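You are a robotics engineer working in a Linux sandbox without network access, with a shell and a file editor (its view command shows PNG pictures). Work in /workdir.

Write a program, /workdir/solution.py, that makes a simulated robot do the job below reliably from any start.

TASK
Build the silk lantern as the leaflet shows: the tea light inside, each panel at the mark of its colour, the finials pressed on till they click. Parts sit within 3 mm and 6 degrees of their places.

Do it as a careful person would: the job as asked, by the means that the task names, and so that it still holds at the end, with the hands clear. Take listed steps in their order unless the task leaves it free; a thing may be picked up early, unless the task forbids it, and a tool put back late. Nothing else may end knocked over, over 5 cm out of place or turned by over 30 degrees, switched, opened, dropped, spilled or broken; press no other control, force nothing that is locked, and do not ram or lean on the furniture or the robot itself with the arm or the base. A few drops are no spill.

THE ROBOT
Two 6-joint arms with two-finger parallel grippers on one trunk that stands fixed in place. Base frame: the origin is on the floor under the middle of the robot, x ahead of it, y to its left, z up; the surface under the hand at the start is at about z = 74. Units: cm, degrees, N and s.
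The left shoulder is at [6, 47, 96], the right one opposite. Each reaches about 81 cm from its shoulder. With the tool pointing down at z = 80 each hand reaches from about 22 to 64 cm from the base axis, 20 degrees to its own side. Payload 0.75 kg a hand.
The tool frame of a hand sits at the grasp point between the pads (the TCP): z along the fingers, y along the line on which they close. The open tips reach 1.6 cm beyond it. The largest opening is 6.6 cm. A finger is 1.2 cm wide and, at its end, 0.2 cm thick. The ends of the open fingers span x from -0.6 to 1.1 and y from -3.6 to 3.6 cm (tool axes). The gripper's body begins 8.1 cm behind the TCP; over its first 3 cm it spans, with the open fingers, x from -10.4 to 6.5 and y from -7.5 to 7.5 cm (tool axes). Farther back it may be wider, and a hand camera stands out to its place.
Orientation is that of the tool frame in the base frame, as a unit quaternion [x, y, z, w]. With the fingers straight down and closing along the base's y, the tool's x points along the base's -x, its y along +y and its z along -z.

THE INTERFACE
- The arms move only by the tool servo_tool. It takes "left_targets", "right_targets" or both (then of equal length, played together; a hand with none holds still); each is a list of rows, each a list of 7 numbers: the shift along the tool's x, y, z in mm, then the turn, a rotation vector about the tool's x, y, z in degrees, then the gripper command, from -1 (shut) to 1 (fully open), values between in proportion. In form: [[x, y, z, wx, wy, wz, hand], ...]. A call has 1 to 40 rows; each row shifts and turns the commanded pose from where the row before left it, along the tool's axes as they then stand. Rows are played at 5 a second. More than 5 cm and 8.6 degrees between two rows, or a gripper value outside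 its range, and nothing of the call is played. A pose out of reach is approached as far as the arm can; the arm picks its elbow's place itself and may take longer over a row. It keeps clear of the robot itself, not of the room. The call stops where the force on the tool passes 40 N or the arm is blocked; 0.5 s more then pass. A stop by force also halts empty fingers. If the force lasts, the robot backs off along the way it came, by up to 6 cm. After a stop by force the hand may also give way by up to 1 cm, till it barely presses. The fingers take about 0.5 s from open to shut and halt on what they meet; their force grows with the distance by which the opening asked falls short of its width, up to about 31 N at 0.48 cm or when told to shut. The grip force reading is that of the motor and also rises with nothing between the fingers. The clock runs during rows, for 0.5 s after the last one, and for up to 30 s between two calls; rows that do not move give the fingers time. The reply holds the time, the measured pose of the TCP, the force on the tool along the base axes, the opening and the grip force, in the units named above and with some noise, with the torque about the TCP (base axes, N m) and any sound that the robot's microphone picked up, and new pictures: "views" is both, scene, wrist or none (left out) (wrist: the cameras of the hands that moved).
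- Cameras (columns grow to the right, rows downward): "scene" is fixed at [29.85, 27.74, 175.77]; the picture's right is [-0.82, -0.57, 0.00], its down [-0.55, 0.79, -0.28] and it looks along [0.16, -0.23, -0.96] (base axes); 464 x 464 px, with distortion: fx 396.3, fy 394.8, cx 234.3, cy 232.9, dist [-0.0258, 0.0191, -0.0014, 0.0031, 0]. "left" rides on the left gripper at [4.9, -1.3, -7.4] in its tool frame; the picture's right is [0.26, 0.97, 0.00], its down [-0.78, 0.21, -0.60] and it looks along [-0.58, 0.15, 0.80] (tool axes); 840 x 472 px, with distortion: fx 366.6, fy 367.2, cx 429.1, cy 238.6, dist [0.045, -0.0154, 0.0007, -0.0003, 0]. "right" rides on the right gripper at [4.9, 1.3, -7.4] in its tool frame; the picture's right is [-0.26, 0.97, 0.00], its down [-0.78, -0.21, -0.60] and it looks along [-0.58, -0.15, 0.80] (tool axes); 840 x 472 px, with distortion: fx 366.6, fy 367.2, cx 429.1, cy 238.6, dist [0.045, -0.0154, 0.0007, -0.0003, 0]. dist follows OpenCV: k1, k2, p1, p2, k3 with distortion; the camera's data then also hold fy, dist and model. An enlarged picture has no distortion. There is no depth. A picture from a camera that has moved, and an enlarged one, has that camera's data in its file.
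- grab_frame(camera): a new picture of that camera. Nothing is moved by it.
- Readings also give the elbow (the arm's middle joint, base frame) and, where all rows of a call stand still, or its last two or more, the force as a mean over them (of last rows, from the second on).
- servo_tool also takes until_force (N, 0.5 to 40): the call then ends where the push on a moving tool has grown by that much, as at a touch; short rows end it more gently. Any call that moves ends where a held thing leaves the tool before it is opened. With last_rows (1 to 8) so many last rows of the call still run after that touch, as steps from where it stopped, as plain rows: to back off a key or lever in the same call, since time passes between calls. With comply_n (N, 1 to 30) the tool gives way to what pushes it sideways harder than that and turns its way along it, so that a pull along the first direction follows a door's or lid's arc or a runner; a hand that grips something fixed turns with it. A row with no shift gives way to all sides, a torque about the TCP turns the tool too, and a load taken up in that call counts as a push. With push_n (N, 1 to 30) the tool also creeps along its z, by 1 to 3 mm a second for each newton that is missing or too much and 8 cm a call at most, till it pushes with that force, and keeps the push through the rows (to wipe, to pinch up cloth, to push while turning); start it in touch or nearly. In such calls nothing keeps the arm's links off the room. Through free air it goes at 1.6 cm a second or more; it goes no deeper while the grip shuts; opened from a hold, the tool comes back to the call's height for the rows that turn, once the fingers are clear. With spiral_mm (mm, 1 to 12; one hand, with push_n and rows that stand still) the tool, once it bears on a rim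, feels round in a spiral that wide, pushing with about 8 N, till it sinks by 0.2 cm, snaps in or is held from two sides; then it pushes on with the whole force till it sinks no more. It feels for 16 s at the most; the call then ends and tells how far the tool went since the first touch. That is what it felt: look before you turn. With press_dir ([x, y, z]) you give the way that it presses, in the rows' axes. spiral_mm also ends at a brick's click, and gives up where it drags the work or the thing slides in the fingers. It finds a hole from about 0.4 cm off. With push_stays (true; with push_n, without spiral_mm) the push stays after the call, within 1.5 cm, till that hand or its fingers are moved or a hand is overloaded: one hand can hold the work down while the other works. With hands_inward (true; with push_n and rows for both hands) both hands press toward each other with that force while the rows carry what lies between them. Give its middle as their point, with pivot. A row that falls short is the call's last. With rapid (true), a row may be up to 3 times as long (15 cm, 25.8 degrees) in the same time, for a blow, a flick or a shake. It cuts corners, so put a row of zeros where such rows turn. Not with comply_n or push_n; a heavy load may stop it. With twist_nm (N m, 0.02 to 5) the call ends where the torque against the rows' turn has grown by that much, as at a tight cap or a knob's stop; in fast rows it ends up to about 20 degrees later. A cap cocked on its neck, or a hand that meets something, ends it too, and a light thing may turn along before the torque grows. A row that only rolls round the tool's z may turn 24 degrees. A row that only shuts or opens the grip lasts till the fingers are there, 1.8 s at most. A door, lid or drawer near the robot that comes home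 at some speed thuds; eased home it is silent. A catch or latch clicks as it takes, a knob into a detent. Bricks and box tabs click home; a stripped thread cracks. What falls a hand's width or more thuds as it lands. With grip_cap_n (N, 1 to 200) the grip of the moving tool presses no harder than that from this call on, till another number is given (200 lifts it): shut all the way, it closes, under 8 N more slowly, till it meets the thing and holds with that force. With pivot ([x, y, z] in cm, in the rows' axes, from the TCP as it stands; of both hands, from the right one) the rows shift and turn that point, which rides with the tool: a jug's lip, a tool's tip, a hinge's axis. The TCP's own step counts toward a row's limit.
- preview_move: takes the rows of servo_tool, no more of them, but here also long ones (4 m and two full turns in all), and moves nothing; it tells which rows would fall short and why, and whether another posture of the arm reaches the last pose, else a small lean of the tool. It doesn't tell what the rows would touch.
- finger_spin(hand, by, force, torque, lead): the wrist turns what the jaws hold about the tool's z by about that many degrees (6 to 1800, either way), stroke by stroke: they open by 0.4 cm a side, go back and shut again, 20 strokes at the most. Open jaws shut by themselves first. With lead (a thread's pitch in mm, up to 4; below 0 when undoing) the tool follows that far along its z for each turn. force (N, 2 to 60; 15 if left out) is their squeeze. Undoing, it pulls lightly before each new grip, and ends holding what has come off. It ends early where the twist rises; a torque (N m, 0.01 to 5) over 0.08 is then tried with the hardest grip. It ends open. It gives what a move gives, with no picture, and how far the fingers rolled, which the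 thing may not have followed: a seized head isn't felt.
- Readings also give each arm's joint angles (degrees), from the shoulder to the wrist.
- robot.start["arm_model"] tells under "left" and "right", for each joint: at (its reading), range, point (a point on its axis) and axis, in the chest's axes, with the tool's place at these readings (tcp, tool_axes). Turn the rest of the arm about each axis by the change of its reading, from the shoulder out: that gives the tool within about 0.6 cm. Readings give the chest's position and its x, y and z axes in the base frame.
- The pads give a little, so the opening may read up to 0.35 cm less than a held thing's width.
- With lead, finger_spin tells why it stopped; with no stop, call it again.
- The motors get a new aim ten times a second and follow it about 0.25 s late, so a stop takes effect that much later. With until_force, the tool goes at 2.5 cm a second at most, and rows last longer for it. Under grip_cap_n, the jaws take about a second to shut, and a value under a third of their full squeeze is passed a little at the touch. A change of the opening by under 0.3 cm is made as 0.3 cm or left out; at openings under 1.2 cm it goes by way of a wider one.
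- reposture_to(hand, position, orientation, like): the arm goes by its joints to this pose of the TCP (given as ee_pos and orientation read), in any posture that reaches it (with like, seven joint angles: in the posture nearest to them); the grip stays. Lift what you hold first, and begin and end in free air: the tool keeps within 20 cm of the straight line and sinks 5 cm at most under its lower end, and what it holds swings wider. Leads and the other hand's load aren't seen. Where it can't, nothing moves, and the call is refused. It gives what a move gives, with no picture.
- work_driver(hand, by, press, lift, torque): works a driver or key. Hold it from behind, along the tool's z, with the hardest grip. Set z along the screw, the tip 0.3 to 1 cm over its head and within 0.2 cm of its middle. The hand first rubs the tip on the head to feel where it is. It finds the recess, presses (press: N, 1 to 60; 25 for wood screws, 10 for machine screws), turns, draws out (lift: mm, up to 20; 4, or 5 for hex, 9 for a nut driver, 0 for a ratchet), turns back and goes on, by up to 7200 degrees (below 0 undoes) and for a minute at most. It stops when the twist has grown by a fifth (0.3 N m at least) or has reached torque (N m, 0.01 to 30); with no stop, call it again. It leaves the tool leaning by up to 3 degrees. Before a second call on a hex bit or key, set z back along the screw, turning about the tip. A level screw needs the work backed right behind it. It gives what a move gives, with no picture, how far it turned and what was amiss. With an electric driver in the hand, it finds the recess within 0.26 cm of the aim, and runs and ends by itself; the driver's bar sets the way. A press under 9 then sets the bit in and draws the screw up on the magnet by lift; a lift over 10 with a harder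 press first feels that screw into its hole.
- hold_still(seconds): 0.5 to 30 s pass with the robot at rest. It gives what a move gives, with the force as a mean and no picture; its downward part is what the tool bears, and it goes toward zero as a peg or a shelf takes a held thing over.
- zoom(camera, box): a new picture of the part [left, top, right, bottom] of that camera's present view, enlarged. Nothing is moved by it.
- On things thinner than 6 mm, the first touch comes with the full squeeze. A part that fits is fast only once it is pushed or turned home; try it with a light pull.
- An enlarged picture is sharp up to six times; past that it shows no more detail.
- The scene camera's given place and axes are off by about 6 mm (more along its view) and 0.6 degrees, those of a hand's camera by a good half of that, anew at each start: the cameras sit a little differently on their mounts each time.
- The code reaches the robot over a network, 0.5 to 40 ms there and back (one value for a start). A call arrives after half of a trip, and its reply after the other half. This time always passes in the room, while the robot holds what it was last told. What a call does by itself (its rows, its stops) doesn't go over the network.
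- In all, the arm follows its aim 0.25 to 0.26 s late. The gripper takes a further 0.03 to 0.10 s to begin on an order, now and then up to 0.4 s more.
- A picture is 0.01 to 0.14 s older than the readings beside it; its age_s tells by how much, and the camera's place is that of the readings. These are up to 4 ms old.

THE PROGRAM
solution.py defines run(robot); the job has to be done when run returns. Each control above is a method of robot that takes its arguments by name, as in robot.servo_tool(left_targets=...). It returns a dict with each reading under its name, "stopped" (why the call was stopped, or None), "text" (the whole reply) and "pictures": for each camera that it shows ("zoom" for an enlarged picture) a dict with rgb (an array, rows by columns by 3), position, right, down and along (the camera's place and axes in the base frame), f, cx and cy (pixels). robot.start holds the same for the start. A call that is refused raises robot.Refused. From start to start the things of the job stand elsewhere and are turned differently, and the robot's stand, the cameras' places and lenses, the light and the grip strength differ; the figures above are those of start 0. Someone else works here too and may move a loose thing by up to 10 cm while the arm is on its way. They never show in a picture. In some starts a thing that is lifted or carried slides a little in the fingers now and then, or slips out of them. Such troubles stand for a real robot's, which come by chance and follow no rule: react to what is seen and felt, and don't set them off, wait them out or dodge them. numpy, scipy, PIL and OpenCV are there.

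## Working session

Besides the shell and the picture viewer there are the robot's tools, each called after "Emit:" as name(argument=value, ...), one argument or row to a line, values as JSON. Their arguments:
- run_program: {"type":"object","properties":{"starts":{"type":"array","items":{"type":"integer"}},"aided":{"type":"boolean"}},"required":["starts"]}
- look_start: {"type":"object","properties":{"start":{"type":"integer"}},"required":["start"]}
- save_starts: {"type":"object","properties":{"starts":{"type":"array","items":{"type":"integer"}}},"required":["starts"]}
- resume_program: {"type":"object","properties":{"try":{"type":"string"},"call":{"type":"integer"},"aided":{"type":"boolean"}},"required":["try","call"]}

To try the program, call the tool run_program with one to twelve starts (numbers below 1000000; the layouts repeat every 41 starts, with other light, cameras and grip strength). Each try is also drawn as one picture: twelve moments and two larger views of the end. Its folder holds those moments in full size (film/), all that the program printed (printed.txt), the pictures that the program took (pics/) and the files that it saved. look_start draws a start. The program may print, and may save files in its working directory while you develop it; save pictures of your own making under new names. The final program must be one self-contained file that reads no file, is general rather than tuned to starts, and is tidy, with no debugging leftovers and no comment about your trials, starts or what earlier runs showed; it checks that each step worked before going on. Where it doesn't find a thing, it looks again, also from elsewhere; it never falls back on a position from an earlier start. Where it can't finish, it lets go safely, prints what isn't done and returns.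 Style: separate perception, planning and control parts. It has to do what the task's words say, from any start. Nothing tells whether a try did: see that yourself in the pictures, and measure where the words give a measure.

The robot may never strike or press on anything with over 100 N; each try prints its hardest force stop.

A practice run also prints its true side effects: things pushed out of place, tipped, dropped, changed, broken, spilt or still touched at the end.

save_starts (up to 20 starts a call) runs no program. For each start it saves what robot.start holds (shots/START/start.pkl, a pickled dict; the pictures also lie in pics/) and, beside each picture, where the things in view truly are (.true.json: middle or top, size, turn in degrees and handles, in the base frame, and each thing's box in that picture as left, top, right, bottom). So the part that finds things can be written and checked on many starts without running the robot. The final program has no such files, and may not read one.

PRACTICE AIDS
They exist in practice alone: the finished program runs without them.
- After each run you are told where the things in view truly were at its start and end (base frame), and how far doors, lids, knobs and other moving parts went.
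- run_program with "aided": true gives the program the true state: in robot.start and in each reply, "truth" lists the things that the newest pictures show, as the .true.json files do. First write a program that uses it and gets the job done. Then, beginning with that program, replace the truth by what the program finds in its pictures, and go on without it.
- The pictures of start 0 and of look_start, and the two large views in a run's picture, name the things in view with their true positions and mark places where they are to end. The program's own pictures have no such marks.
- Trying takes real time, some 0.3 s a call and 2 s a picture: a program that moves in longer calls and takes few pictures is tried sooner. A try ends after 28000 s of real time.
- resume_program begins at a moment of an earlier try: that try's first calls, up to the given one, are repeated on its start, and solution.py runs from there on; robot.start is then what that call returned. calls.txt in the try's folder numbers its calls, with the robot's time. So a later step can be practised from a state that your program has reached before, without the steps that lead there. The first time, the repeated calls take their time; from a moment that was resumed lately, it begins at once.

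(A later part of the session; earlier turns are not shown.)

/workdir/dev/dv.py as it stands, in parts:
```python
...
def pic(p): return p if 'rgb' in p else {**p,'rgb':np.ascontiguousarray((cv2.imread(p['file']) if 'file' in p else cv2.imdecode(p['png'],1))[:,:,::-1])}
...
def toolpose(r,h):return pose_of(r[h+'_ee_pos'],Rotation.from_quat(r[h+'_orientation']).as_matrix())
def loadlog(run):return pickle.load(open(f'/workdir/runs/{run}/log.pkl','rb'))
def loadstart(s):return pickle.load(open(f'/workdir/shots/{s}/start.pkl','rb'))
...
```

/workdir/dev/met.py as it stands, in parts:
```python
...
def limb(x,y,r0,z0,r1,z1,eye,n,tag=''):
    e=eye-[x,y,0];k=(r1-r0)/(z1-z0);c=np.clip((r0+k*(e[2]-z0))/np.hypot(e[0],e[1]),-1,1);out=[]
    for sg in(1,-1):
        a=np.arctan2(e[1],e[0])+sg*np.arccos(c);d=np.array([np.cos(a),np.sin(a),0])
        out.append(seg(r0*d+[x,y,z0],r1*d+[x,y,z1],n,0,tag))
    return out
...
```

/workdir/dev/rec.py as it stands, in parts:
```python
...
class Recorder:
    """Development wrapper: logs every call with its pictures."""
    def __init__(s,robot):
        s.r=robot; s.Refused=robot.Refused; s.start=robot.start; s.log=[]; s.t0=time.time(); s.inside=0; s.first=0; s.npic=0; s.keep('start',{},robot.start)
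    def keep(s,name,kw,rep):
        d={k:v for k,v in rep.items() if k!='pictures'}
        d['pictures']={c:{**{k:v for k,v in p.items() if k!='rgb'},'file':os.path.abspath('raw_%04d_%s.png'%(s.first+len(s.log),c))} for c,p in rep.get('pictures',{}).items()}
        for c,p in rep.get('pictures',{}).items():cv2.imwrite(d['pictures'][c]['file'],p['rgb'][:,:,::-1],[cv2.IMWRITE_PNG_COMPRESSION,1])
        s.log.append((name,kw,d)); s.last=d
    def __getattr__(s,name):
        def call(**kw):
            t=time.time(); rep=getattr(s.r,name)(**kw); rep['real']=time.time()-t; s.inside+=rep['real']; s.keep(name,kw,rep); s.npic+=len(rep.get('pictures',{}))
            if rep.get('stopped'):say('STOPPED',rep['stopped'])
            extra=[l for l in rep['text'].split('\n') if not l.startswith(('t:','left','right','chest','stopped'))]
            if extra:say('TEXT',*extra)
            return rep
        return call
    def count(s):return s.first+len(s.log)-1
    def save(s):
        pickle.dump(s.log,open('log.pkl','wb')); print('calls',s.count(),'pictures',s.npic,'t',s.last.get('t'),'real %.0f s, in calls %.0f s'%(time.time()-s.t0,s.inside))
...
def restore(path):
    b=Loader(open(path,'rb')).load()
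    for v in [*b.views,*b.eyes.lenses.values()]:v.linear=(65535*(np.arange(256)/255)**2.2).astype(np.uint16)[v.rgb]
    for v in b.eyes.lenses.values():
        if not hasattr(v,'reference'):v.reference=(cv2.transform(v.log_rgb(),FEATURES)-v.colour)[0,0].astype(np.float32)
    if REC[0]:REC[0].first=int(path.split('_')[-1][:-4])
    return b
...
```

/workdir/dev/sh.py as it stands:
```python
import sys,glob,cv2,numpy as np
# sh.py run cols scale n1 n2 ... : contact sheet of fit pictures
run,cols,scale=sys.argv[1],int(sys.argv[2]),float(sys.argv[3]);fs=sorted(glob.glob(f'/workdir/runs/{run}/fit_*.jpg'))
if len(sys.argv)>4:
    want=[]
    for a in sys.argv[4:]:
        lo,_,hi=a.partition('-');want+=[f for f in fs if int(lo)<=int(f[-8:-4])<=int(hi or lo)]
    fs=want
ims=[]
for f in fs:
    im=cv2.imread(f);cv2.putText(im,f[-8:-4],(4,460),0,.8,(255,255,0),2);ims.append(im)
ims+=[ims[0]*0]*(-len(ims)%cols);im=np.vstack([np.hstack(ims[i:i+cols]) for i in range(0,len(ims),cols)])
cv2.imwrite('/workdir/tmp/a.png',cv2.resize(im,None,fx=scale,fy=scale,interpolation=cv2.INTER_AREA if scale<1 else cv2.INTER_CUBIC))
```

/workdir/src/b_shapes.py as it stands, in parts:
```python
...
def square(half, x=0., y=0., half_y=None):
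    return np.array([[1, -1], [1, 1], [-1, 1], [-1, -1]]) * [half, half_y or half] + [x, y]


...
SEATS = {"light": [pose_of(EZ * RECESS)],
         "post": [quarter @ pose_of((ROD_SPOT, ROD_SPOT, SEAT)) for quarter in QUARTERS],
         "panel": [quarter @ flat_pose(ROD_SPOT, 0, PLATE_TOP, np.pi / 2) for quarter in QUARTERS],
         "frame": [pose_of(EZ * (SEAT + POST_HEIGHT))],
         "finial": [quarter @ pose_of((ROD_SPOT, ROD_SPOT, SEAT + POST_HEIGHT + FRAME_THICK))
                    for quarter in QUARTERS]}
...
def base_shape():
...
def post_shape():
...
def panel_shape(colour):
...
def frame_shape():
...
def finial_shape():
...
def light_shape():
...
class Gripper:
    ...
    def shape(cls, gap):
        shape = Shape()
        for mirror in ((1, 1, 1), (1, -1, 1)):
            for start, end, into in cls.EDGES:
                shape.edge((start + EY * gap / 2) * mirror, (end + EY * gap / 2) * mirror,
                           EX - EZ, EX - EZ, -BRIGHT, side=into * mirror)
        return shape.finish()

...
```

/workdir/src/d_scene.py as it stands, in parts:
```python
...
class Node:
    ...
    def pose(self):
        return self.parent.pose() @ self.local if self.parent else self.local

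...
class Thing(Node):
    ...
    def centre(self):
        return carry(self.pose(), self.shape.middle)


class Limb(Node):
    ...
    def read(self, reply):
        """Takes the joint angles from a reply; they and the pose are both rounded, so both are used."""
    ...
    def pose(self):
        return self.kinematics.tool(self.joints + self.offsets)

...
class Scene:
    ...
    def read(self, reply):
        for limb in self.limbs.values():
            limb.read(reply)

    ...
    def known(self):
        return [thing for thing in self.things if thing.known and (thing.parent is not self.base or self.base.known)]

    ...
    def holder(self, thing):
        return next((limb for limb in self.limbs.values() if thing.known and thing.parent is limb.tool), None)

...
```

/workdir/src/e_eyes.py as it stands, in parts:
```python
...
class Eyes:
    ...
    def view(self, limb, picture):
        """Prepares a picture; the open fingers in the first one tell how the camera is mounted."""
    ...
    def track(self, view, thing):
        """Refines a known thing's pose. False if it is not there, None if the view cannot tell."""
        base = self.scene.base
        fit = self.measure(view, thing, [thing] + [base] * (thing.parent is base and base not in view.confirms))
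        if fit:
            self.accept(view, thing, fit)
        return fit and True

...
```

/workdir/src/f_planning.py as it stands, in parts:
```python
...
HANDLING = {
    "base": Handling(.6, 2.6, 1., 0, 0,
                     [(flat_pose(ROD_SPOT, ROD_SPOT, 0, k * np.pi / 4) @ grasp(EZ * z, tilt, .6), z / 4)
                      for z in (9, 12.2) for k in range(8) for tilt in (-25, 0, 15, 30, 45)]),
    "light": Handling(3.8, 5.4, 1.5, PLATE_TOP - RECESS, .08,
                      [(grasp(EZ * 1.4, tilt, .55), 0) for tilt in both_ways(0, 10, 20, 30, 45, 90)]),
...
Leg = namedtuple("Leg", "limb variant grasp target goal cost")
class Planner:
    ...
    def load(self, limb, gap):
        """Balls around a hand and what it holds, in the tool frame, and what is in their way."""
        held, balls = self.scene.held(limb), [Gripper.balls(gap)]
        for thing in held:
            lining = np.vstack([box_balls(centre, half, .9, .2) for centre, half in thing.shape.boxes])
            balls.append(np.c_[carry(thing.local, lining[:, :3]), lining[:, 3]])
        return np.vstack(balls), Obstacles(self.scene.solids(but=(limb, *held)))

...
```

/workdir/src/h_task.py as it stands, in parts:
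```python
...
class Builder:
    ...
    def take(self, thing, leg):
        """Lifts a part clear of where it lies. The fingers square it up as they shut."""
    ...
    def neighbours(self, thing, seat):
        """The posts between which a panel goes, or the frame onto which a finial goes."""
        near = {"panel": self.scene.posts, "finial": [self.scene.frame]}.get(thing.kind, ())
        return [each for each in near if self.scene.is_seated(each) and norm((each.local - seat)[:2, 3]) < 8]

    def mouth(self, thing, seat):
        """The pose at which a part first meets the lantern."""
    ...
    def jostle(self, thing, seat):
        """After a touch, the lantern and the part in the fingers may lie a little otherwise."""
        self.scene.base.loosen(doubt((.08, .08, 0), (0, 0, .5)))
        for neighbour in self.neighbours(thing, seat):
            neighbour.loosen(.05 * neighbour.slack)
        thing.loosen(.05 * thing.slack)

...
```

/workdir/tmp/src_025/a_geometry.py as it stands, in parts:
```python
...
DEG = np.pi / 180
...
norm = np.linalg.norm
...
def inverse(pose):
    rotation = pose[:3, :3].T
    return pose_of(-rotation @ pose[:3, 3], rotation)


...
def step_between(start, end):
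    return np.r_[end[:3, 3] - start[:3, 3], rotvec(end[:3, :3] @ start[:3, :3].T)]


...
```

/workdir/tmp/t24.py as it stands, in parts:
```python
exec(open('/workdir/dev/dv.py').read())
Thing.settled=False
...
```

```bash
cd /workdir && awk '$1>=1056 && $1<=1147' runs/026_start6/notes.txt | grep -E "press|lowered|TEXT|RESULT|STOP" | cut -c1-130; awk '$1>=1770 && $1<=1785' runs/026_start6/notes.txt | grep -E "press|lowered|TEXT|RESULT|STOP" | cut -c1-130; python - <<'E'
import pickle
L=pickle.load(open('runs/026_start6/log.pkl','rb'))
print([ (i,d['right_finger_gap'],d['right_grasp_force']) for i,(n,k,d) in enumerate(L) if 1112<=i<=1135][::3])
print(L[1130][2]['text'])
E
```

```text
1057 t1630.5 lowered [-0.7  0.6  1.2 -0.8  0.5  0.7] [ 2.61  2.97 11.58]
1057 t1630.5 press [0. 0. 0.] [ 2.61  2.97 11.58]
1058 t1632.8 press [-0.01  0.61  0.12] [ 1.4  1.6 11.9]
1059 t1633.7 press [-0.13  1.    0.31] [ 0.6  1.7 12.9]
1060 t1634.7 press [0.29 1.61 0.22] [-0.3 -0.1 13.6]
1061 t1635.6 press [0.22 1.98 0.14] [ 1.9  2.7 14.8]
1062 t1636.5 press [0.08 2.04 0.05] [ 2.2  2.2 15.8]
1063 t1637.5 press [ 0.15  2.56 -0.32] [ 1.7  2.1 17.8]
1064 t1638.4 press [ 0.13  2.53 -0.43] [ 2.   2.6 17.8]
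1065 t1639.4 press [ 0.21  2.52 -0.62] [ 0.7  1.9 19.8]
1066 t1640.3 press [ 0.35  1.76 -0.54] [ 2.   3.1 20.1]
1067 t1641.3 press [ 0.52  1.45 -0.9 ] [ 1.   1.5 21.6]
1068 t1642.2 TEXT heard: snap
1068 t1642.2 press [ 0.39  1.86 -1.38] [ 0.3  1.  22.6]
1069 t1643.0 press [0. 0. 0.] [-5.5 -7.6  5.1]
1074 t1648.0 RESULT True finial [0.83 0.13] [([38.7, 11.6, 86.8], 16.0, 0)]
1114 t1707.3 lowered [ 0.3  0.4  1.6 -0.5  1.3  0. ] [ 2.6   4.39 12.88]
1114 t1707.3 press [0. 0. 0.] [ 2.6   4.39 12.88]
1115 t1709.4 press [ 0.08  0.04 -0.08] [ 2.7  3.6 14.8]
1116 t1710.3 press [ 0.26  0.15 -0.18] [ 3.2  2.2 16.7]
1117 t1711.3 press [ 1.18  0.38 -0.35] [ 2.6  1.7 17.6]
1118 t1712.2 press [ 1.27  0.53 -0.74] [ 1.2  0.4 18.3]
1119 t1713.2 press [ 1.2   0.76 -2.23] [ 1.5  1.7 19.1]
1120 t1714.1 press [ 1.14  0.69 -2.29] [ 2.3  0.4 21. ]
1121 t1715.1 press [ 1.21  0.78 -2.28] [ 1.2 -0.4 22.7]
1122 t1716.0 press [ 1.24  0.79 -2.27] [ 0.9 -0.9 24.5]
1123 t1716.9 press [ 1.44  0.79 -2.37] [ 0.7 -0.8 26.8]
1124 t1717.9 press [ 2.08  0.96 -1.95] [ 0.9 -1.9 28.5]
1125 t1718.8 press [ 2.23  0.93 -2.03] [ 0.8 -2.1 31.1]
1126 t1719.8 press [ 2.38  0.96 -2.01] [ 1.2 -1.9 32.8]
1127 t1720.7 press [ 2.13  0.99 -2.01] [ 0.5 -1.7 33.7]
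1128 t1721.7 press [ 2.06  0.93 -2.09] [ 0.5 -3.3 36.6]
1129 t1722.4 press [0. 0. 0.] [ 0.5  1.9 12.7]
1130 t1723.3 press [-0.1  -0.02  0.02] [-1.3 -2.5  9.9]
1131 t1724.3 press [0.57 0.12 0.12] [-1.3 -1.2 13.3]
1132 t1725.2 press [2.29 0.28 0.15] [-0.7 -0.5 17.7]
1133 t1726.2 press [2.31 0.23 0.19] [ 1.1 -0.2 18.8]
1134 t1727.1 press [2.15 0.14 0.2 ] [ 0.3 -0.4 20.1]
1135 t1728.1 press [2.51 0.27 0.24] [ 0.7 -1.9 21.1]
1136 t1729.0 press [2.58 0.25 0.24] [ 1.1 -2.7 22.8]
1137 t1730.0 press [2.63 0.31 0.19] [-0.5 -4.2 25.1]
1138 t1730.9 press [2.78 0.37 0.19] [ 0.1 -4.  27. ]
1139 t1731.9 press [2.8  0.39 0.24] [-0.1 -3.8 29.5]
1140 t1732.8 press [2.32 0.23 0.15] [ 0.4 -3.2 30.9]
1141 t1733.8 press [2.51 0.5  0.17] [-1.7 -7.8 31.3]
1142 t1734.7 press [2.81 0.6  0.1 ] [ 0.6 -6.7 35.6]
1147 t1739.7 RESULT False finial [1.67 0.05] [([40.0, 1.7, 86.9], -72.0, 0)]
1770 t2582.2 lowered [ 0.5  0.3  1.3  1.5 -1.1  0.4] [ 0.12 -4.74 11.02]
1770 t2582.2 press [0. 0. 0.] [ 0.12 -4.74 11.02]
1771 t2584.1 press [-0.05  0.22 -0.09] [-0.4 -7.2 13. ]
1772 t2585.0 press [-0.07  0.44 -0.45] [ 0.2 -7.7 15.6]
1773 t2585.9 press [ 0.    0.55 -0.45] [ -1.2 -10.1  17. ]
1774 t2586.9 press [-0.13  0.9  -0.65] [ -2.4 -12.2  20.1]
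1775 t2587.8 press [-0.15  0.94 -0.81] [ -2.4 -10.7  19.9]
1776 t2588.8 press [-0.19  1.12 -1.21] [ -1.5 -11.2  22.1]
1777 t2589.7 press [-0.1   1.15 -1.22] [ -2.9 -13.   24.6]
1778 t2590.7 press [-0.    1.15 -1.61] [ -4.7 -16.   25.5]
1779 t2591.6 press [-0.06  1.27 -1.83] [ -2.5 -15.8  28.7]
1780 t2592.6 press [ 0.01  1.39 -1.87] [ -6.5 -18.5  30.1]
1781 t2593.3 press [0. 0. 0.] [-6.1 -9.3  7.1]
1782 t2594.2 press [ 0.02 -0.02  0.09] [-4.8 -9.1  6.2]
1783 t2595.3 press [-0.04  0.3   0.29] [-3.4 -5.1  5.9]
1784 t2596.2 press [0.2  1.54 0.27] [-1.6 -7.5  9.6]
1785 t2597.2 press [0.29 1.47 0.13] [-0.1 -6.4 12.3]
[(1112, 1.63, 33.0), (1115, 1.63, 32.7), (1118, 1.63, 32.9), (1121, 1.57, 32.6), (1124, 1.57, 33.4), (1127, 1.57, 32.8), (1130, 1.57, 32.7), (1133, 1.57, 33.2)]
t: 1723.3
left_ee_pos: [46.16, 10.04, 92.76]
left_orientation: [-0.281, 0.773, -0.341, -0.455]
left_wrist_force: [-1.2, 0.4, 1.2]
left_torque: [-0.01, 0.03, 0.0]
left_finger_gap: 6.6
left_grasp_force: 0.0
left_joint angles: [23.0, 49.9, 0.0, 61.4, 67.0, 91.5, 49.6]
left_elbow: [30.7, 36.6, 110.8]
right_ee_pos: [40.52, 1.38, 87.65]
right_orientation: [-0.406, 0.906, 0.089, 0.081]
right_wrist_force: [-1.3, -2.5, 9.9]
right_torque: [-0.29, 0.14, 0.02]
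right_finger_gap: 1.57
right_grasp_force: 32.7
right_joint angles: [53.0, 45.2, 0.0, 56.0, 4.8, 65.8, 3.2]
right_elbow: [21.32, -26.59, 112.89]
right joints allow a turn about the tool's z of: [170.0, -170.0]
chest position: [0.01, -0.01, 95.99]
chest axes: [[1.0, 0.0, 0.0002], [0.0, 1.0, 0.0001], [-0.0002, -0.0001, 1.0]]
```

```bash
cd /workdir && awk '$1>=1147 && $1<=1260' runs/026_start6/notes.txt | grep -v -E " home | reach |CHECKPOINT" | cut -c1-150 | head -70; ls runs/026_start6/fit_1[12]* | sed 's/.*fit_//' | tr '\n' ' '
```

```text
1147 t1739.7   fit base m 0.80 seen 1010 like 0.69 sur 3 [0.6 1.  0.2 0.  0.  0.5]
1147 t1739.7   fit top frame m 0.85 seen 1582 like 0.86 sur 4 [ 0.2  0.3 -0.2 -0.6  0.   0.5]
1147 t1739.7   fit finial m 0.71 seen 178 like 0.91 sur 6 [-0.1 -1.2  1.1 -0.  -0.  -0. ]
1147 t1739.7   fit base m 0.97 seen 87 like 0.57 sur 1 [ 0.2 -0.5  0.3 -0.  -0.   0.2]
1147 t1739.7   fit top frame m 0.74 seen 1409 like 0.65 sur 9 [ 0.9  0.5 -0.1  0.2  0.3 -0.4]
1147 t1739.7   fit finial m 0.74 seen 270 like 0.89 sur 2 [ 0.5  0.7 -0.3 -0.2  0.1  0.2]
1147 t1739.7 RESULT False finial [1.67 0.05] [([40.0, 1.7, 86.9], -72.0, 0)]
1147 t1739.7 PLAN finial [ 60.56 -29.17  75.04] right tilt -20.0 [-0.08  0.    2.  ] 0 1.08
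1150 t1751.7   fit finial m 0.84 seen 268 like 0.94 sur 1 [ 0.3  0.4 -0.7  0.   0.2  0. ]
1150 t1751.7 drift [ 0.01  0.01 -0.02] [0. 0. 0.]
1152 t1754.3   fit finial m 0.84 seen 339 like 0.90 sur 1 [-0.   0.4 -0.   0.1  0.3 -0. ]
1152 t1754.3 drift [ 0.02  0.02 -0.02] [0. 0. 0.]
1157 t1759.9 gap 1.66
1157 t1759.9 held [-0.7 -2.1 -0.6  0.8  0.7  0.4]
1158 t1761.4 watch [32.13 19.37 95.3 ] [-0.31 -0.77 -0.56]
1163 t1777.3   fit base m 0.78 seen 880 like 0.60 sur 0 [ 0.2 -0.4  0.4 -0.1  0.  -0.1]
1163 t1777.3   fit top frame m 0.79 seen 1326 like 0.91 sur 1 [ 0.2 -0.2 -0.2 -0.1  0.1  0.1]
1163 t1777.3   fit finial m 0.73 seen 144 like 0.90 sur 2 [-0.2  0.7 -1.5  0.5  0.2 -0. ]
1163 t1777.3   fit base m 0.77 seen 114 like 0.25 sur 2 [-0.4 -0.3 -0.6  0.   0.1  0.2]
1163 t1777.3   fit top frame m 0.73 seen 1785 like 0.86 sur 7 [-0.2 -0.6  0.3  0.  -0.2 -0. ]
1163 t1777.3   fit finial m 0.79 seen 180 like 0.52 sur 3 [-0.1 -0.3  0.7 -0.5 -0.4  0. ]
1166 t1781.2   fit base m 0.80 seen 900 like 0.58 sur 1 [ 0.1 -0.   0.1  0.  -0.   0. ]
1166 t1781.2   fit top frame m 0.80 seen 1254 like 0.92 sur 1 [ 0.1 -0.  -0.1 -0.1  0.1  0.1]
1166 t1781.2   fit finial m 0.74 seen 138 like 0.89 sur 1 [-0.2 -0.5 -0.2 -0.7  0.   0. ]
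1166 t1781.2   fit base m 0.74 seen 116 like 0.31 sur 1 [ 0.1  0.  -0.1  0.   0.   0.2]
1166 t1781.2   fit top frame m 0.71 seen 1716 like 0.84 sur 5 [ 0.1 -0.2 -0.3 -0.1 -0.1 -0.2]
1166 t1781.2   fit finial m 0.79 seen 176 like 0.47 sur 0 [-0.1 -0.1  0.1  0.  -0.1  0. ]
1182 t1795.5 thread [ 0.7 -0.2  0.2  0.1 -0.1 -0. ] [1.5 2.6 1.9] 2.5
1183 t1796.4 thread [ 0.4 -0.1 -1.5  0.2 -0.2  0. ] [1.  2.9 7.7] 2.5
1187 t1801.0   fit base m 0.81 seen 873 like 0.59 sur 0 [-0.1  0.3  0.1 -0.   0.  -0.1]
1187 t1801.0   fit top frame m 0.81 seen 1197 like 0.90 sur 1 [ 0.2 -0.1 -0.3 -0.   0.2  0.1]
1187 t1801.0   fit finial m 0.83 seen 135 like 0.96 sur 2 [-0.  -1.4 -1.7 -1.  -0.3 -0.1]
1187 t1801.0   fit base m 0.80 seen 121 like 0.31 sur 3 [ 0.3 -0.3 -0.1  0.  -0.   0.2]
1187 t1801.0   fit top frame m 0.78 seen 1604 like 0.79 sur 11 [ 0.5  0.9 -0.5 -0.  -0.6  0.2]
1187 t1801.0   fit finial m 0.77 seen 177 like 0.45 sur 5 [-0.2 -0.3  1.2  0.8 -0.1  0. ]
1218 t1827.7 thread [-0.6  0.3 -0.5  0.   0.2  0. ] [1.7 2.4 3. ] 2.0
1219 t1828.6 thread [-0.5  0.4 -0.9  0.   0.2  0. ] [-0.3 -1.7  7.8] 2.0
1223 t1833.1   fit base m 0.81 seen 855 like 0.58 sur 0 [ 0.2  0.1  0.1 -0.  -0.   0. ]
1223 t1833.1   fit top frame m 0.80 seen 1219 like 0.90 sur 1 [-0.  -0.2 -0.1 -0.1  0.3 -0.2]
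1223 t1833.1   fit finial m 0.78 seen 129 like 0.95 sur 1 [ 0.5 -0.3 -0.3 -0.4 -0.3  0. ]
1223 t1833.1   fit base m 0.73 seen 111 like 0.50 sur 3 [-0.3 -0.5 -0.4 -0.   0.2  0. ]
1223 t1833.1   fit top frame m 0.77 seen 1743 like 0.84 sur 9 [ 0.3  0.6 -0.1  0.  -0.6  0.1]
1223 t1833.1   fit finial m 0.79 seen 176 like 0.42 sur 4 [-0.3 -0.4  0.9  0.8 -0.1  0. ]
1231 t1840.7 thread [ 0.6 -0.1 -1.5 -0.8  0.3 -0. ] [-1.1 -2.9  3.9] 1.7
1232 t1841.7 thread [ 0.8  0.7 -1.6 -0.6  0.2  0. ] [-1.4  0.3  7.2] 1.7
1233 t1843.4 watch [31.42 21.59 90.97] [-0.24 -0.95 -0.19]
1239 t1860.2   fit base m 0.68 seen 603 like 0.47 sur 0 [-0.  -0.2 -0.2 -0.  -0.1  0.1]
1239 t1860.2   fit top frame m 0.77 seen 1623 like 0.92 sur 1 [ 0.1 -0.2  0.3 -0.   0.3 -0.2]
1239 t1860.2   fit finial m 0.88 seen 132 like 0.85 sur 2 [ 1.   1.1  0.2  1.6 -1.1  0. ]
1239 t1860.2   fit base m 0.72 seen 119 like 0.30 sur 1 [ 0.4  0.3 -0.2  0.   0.   0.3]
1239 t1860.2   fit top frame m 0.76 seen 1703 like 0.93 sur 6 [ 0.3  0.5 -0.7 -0.3 -0.4 -0. ]
1239 t1860.2   fit finial m 0.92 seen 160 like 0.44 sur 49 [-0.4 -0.8  2.4 -2.2  1.2  0.1]
1242 t1864.8   fit base m 0.68 seen 611 like 0.48 sur 0 [ 0.  -0.   0.  -0.  -0.   0.1]
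1242 t1864.8   fit top frame m 0.75 seen 1558 like 0.90 sur 1 [-0.  -0.1  0.  -0.   0.1 -0.1]
1242 t1864.8   fit finial m 0.77 seen 116 like 0.85 sur 20 [-0.   1.  -2.1 -0.3  1.  -0.5]
1242 t1864.8   fit base m 0.82 seen 74 like 0.50 sur 1 [ 0.1  0.3  0.1  0.   0.  -0. ]
1242 t1864.8   fit top frame m 0.80 seen 1697 like 0.88 sur 2 [-0.1  0.  -0.3  0.2 -0.1 -0. ]
1242 t1864.8   fit finial m 0.87 seen 160 like 0.36 sur 23 [-0.  -0.8  2.  -1.  -0.6 -0. ]
1109.jpg 1110.jpg 1113.jpg 1114.jpg 1146.jpg 1147.jpg 1150.jpg 1152.jpg 1162.jpg 1163.jpg 1165.jpg 1166.jpg 1186.jpg 1187.jpg 1222.jpg 1223.jpg 1238.jpg 1239.jpg 1241.jpg 1242.jpg 1267.jpg 1268.jpg 
```

```bash
cd /workdir && python dev/sh.py 026_start6 2 1 1172-1176 1255-1264
```

```text
Traceback (most recent call last):
  File "/workdir/dev/sh.py", line 12, in <module>
    ims+=[ims[0]*0]*(-len(ims)%cols);im=np.vstack([np.hstack(ims[i:i+cols]) for i in range(0,len(ims),cols)])
          ~~~^^^
IndexError: list index out of range
```

View /workdir/tmp/a.png

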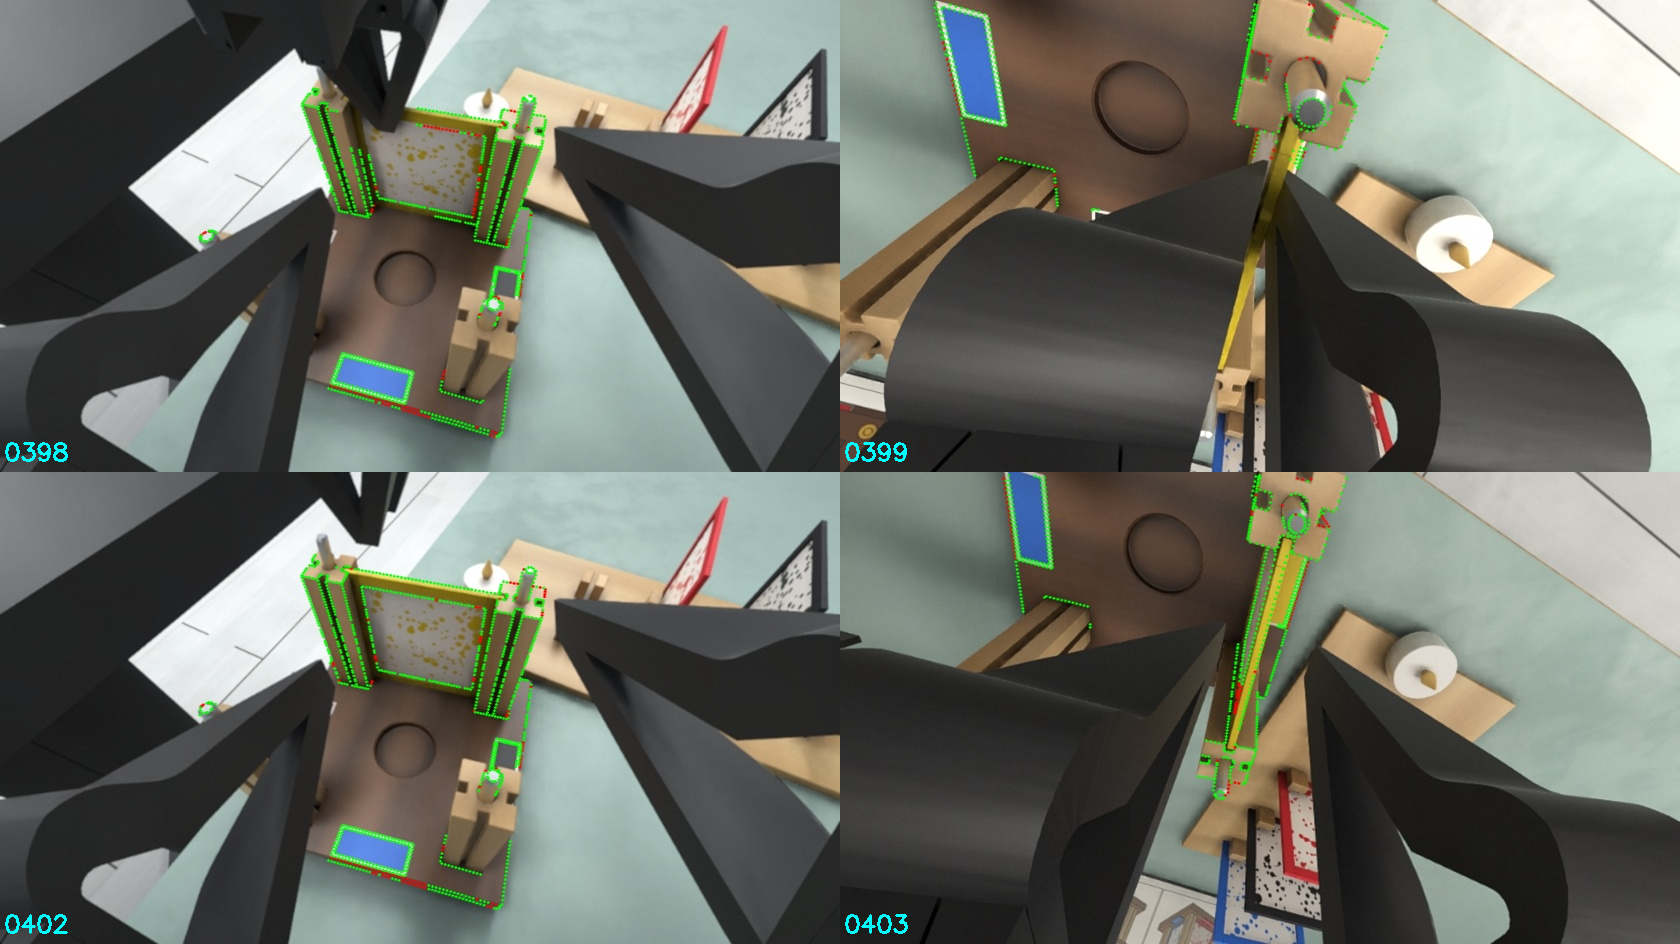

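```bash
cd /workdir && python dev/sh.py 026_start6 2 1 1186-1187 1241-1242
```

```text
(no output)
```

View /workdir/tmp/a.png

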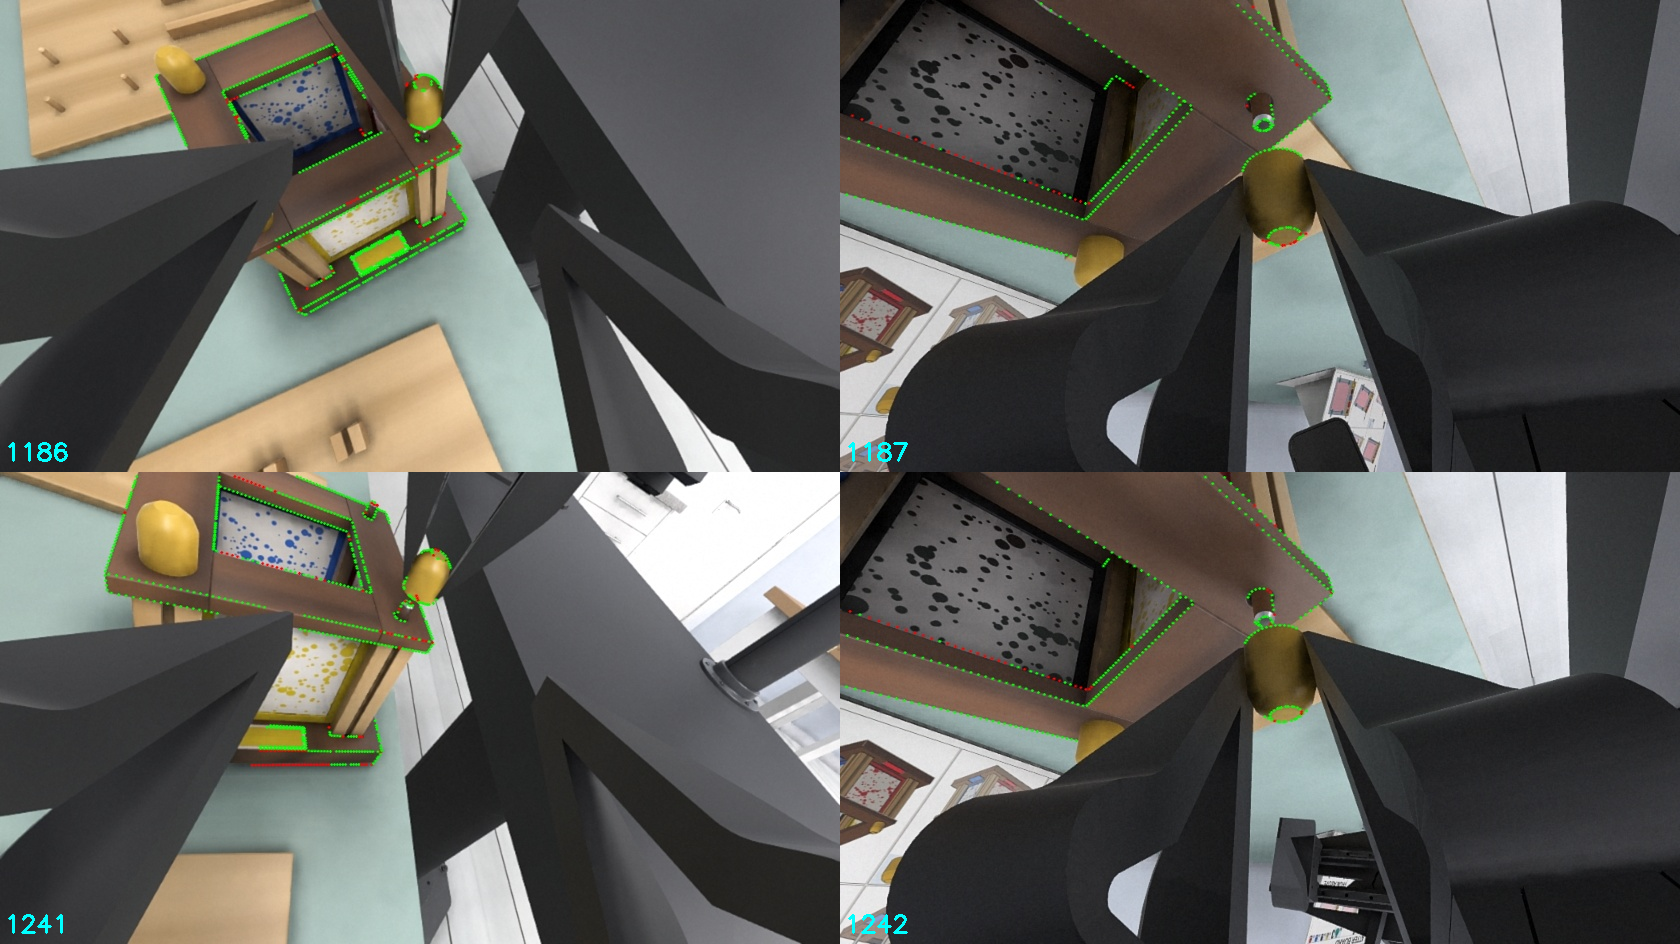

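```bash
cd /workdir && cat > dev/replay.py <<'E'
# replay.py out kinds run... : perception over the logged insertions
exec(open('/workdir/dev/dv.py').read())
if os.environ.get('PATCH'):exec(os.environ['PATCH'])
out,kinds,*runs=sys.argv[1:];R=[]
def fresh(b):
    sh={'base':base_shape(),'light':light_shape(),'post':post_shape(),'frame':frame_shape(),'finial':finial_shape()}
    for t in b.scene.things:t.shape=sh.get(t.kind) or panel_shape(t.name.split()[0])
for run in runs:
    L=loadlog(run);notes={}
    for l in open(f'/workdir/runs/{run}/notes.txt'):
        w=l.split()
        if w and w[0].isdigit():notes.setdefault(int(w[0]),[]).append(w[2:])
    cps=sorted(int(f[6:-4]) for f in os.listdir('/workdir/runs/'+run) if f.startswith('state_'))
    for n0,n1 in zip(cps,cps[1:]):
        if n0>int(os.environ.get('MAXN',2000)):break
        plan=[w for w in notes[n0] if w[0]=='PLAN'];words=[w[0] for n in range(n0+1,n1+1) for w in notes.get(n,[])]
        if not plan or 'thread' not in words or 'held' not in words:continue
        txt=' '.join(plan[0]);c=np.array(txt[txt.index('[')+1:txt.index(']')].split(),float)
        if not any(k in txt.split('[')[0] for k in kinds.split(',')):continue
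        b=restore(f'/workdir/runs/{run}/state_{n0}.pkl');fresh(b);sc=b.scene
        th=min(sc.known(),key=lambda t:norm(t.centre()-c));limb=sc.limbs['left' if ' left ' in txt else 'right'];H=HANDLING[th.kind];att=None;pend=[]
        def seat():
            loc=inverse(sc.base.pose())@th.pose();S=np.array([s@y for s in SEATS[th.kind] for y in th.shape.symmetries])
            return min(S,key=lambda s:norm((s-loc)[:2,3])*3+norm((s-loc)[:3,:3]))
        def err():e=step_between(b.mouth(th,seat()),th.pose());return np.r_[e[:3]*10,e[3:]/DEG]
        for n in range(n0+1,n1+1):
            rep=L[n][2];sc.read(rep);ws=[w[0] for w in notes.get(n,[])]
            if 'RESULT' in ws or (sc.holder(th) and limb.gap>H.width+.6):break
            for name,p in rep['pictures'].items():
                if name in sc.limbs:
                    v=b.eyes.view(sc.limbs[name],pic(p))
                    if sc.holder(th) and pend:b.jostle(th,seat());pend=[]
                    for t in ([sc.base,*b.neighbours(th,seat()),th] if sc.holder(th) else [th]):b.eyes.track(v,t)
            if 'held' in ws:
                tool=limb.tool.pose();var,g=min(((y,g) for y in th.shape.symmetries for g,_ in H.grasps),key=lambda p:norm((th.pose()@p[0]@p[1]-tool)*[3,3,3,1]))
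                b.close_in=b.check_hold=lambda *a:0;b.arms[limb].glide=lambda *a,**k:0;b.take(th,Leg(limb,var,g,None,None,0))
            if 'thread' in ws or 'down' in ws:pend=[1]
            if 'thread' in ws:
                e=err()
                if att is None or att['n']<n-1:att=dict(run=run,kind=th.kind,first=n,es=[],entered=None,lowered=None);R.append(att)
                att['n']=n;att['es'].append(e)
            for k in('entered','lowered'):
                if k in ws and att:att[k]=err()
pickle.dump(R,open(out,'wb'))
E
cat > dev/rstat.py <<'E'
import pickle,sys,numpy as np
np.set_printoptions(precision=1,suppress=True,linewidth=200)
for f in sys.argv[1:]:
    R=[r for g in f.split('+') for r in pickle.load(open(g,'rb'))];print(f)
    for k in('post','panel','frame','finial'):
        A=[r for r in R if r['kind']==k]
        if not A:continue
        at=lambda r:min(r['es'],key=lambda e:abs(e[2]+.8))
        ok=[r for r in A if r['entered'] is not None];no=[r for r in A if r['entered'] is None];rms=lambda v:np.sqrt(np.mean(np.square(v))) if len(v) else 0
        h=lambda e:np.hypot(*e[:2])
        print('  %s ok %d no %d | at mouth ok %.2f no %.2f | entered %.2f (max %.1f) tilt %.2f lowered %.2f z %.2f | stop z %.1f +- %.1f'%(k,len(ok),len(no),rms([h(at(r)) for r in ok]),rms([h(at(r)) for r in no]),rms([h(r['entered']) for r in ok]),max(h(r['entered']) for r in ok),rms([h(r['entered'][3:]) for r in ok]),rms([h(r['lowered']) for r in ok if r['lowered'] is not None]),np.std([r['lowered'][2] for r in ok if r['lowered'] is not None]),np.mean([r['es'][-1][2] for r in no] or [0]),np.std([r['es'][-1][2] for r in no] or [0])))
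E
export OMP_NUM_THREADS=1 OPENBLAS_NUM_THREADS=1; time (python dev/replay.py tmp/r0a.pkl post,panel,frame,finial 026_start0 026_start15 & python dev/replay.py tmp/r0b.pkl post,panel,frame,finial 026_start6 026_start2; wait); python dev/rstat.py tmp/r0a.pkl+tmp/r0b.pkl
```

```text
tmp/r0a.pkl+tmp/r0b.pkl
  post ok 16 no 3 | at mouth ok 0.80 no 1.29 | entered 0.70 (max 1.2) tilt 0.70 lowered 0.56 z 0.56 | stop z -2.4 +- 0.3
  panel ok 20 no 11 | at mouth ok 1.13 no 1.34 | entered 1.45 (max 3.4) tilt 1.15 lowered 2.56 z 0.67 | stop z -1.3 +- 1.0
  frame ok 2 no 0 | at mouth ok 0.99 no 0.00 | entered 0.77 (max 0.8) tilt 1.44 lowered 0.76 z 0.42 | stop z 0.0 +- 0.0
  finial ok 11 no 28 | at mouth ok 1.06 no 1.06 | entered 1.48 (max 3.8) tilt 0.90 lowered 1.34 z 0.45 | stop z -0.4 +- 1.0
real	3m21.117s
user	5m34.214s
sys	0m8.842s
```

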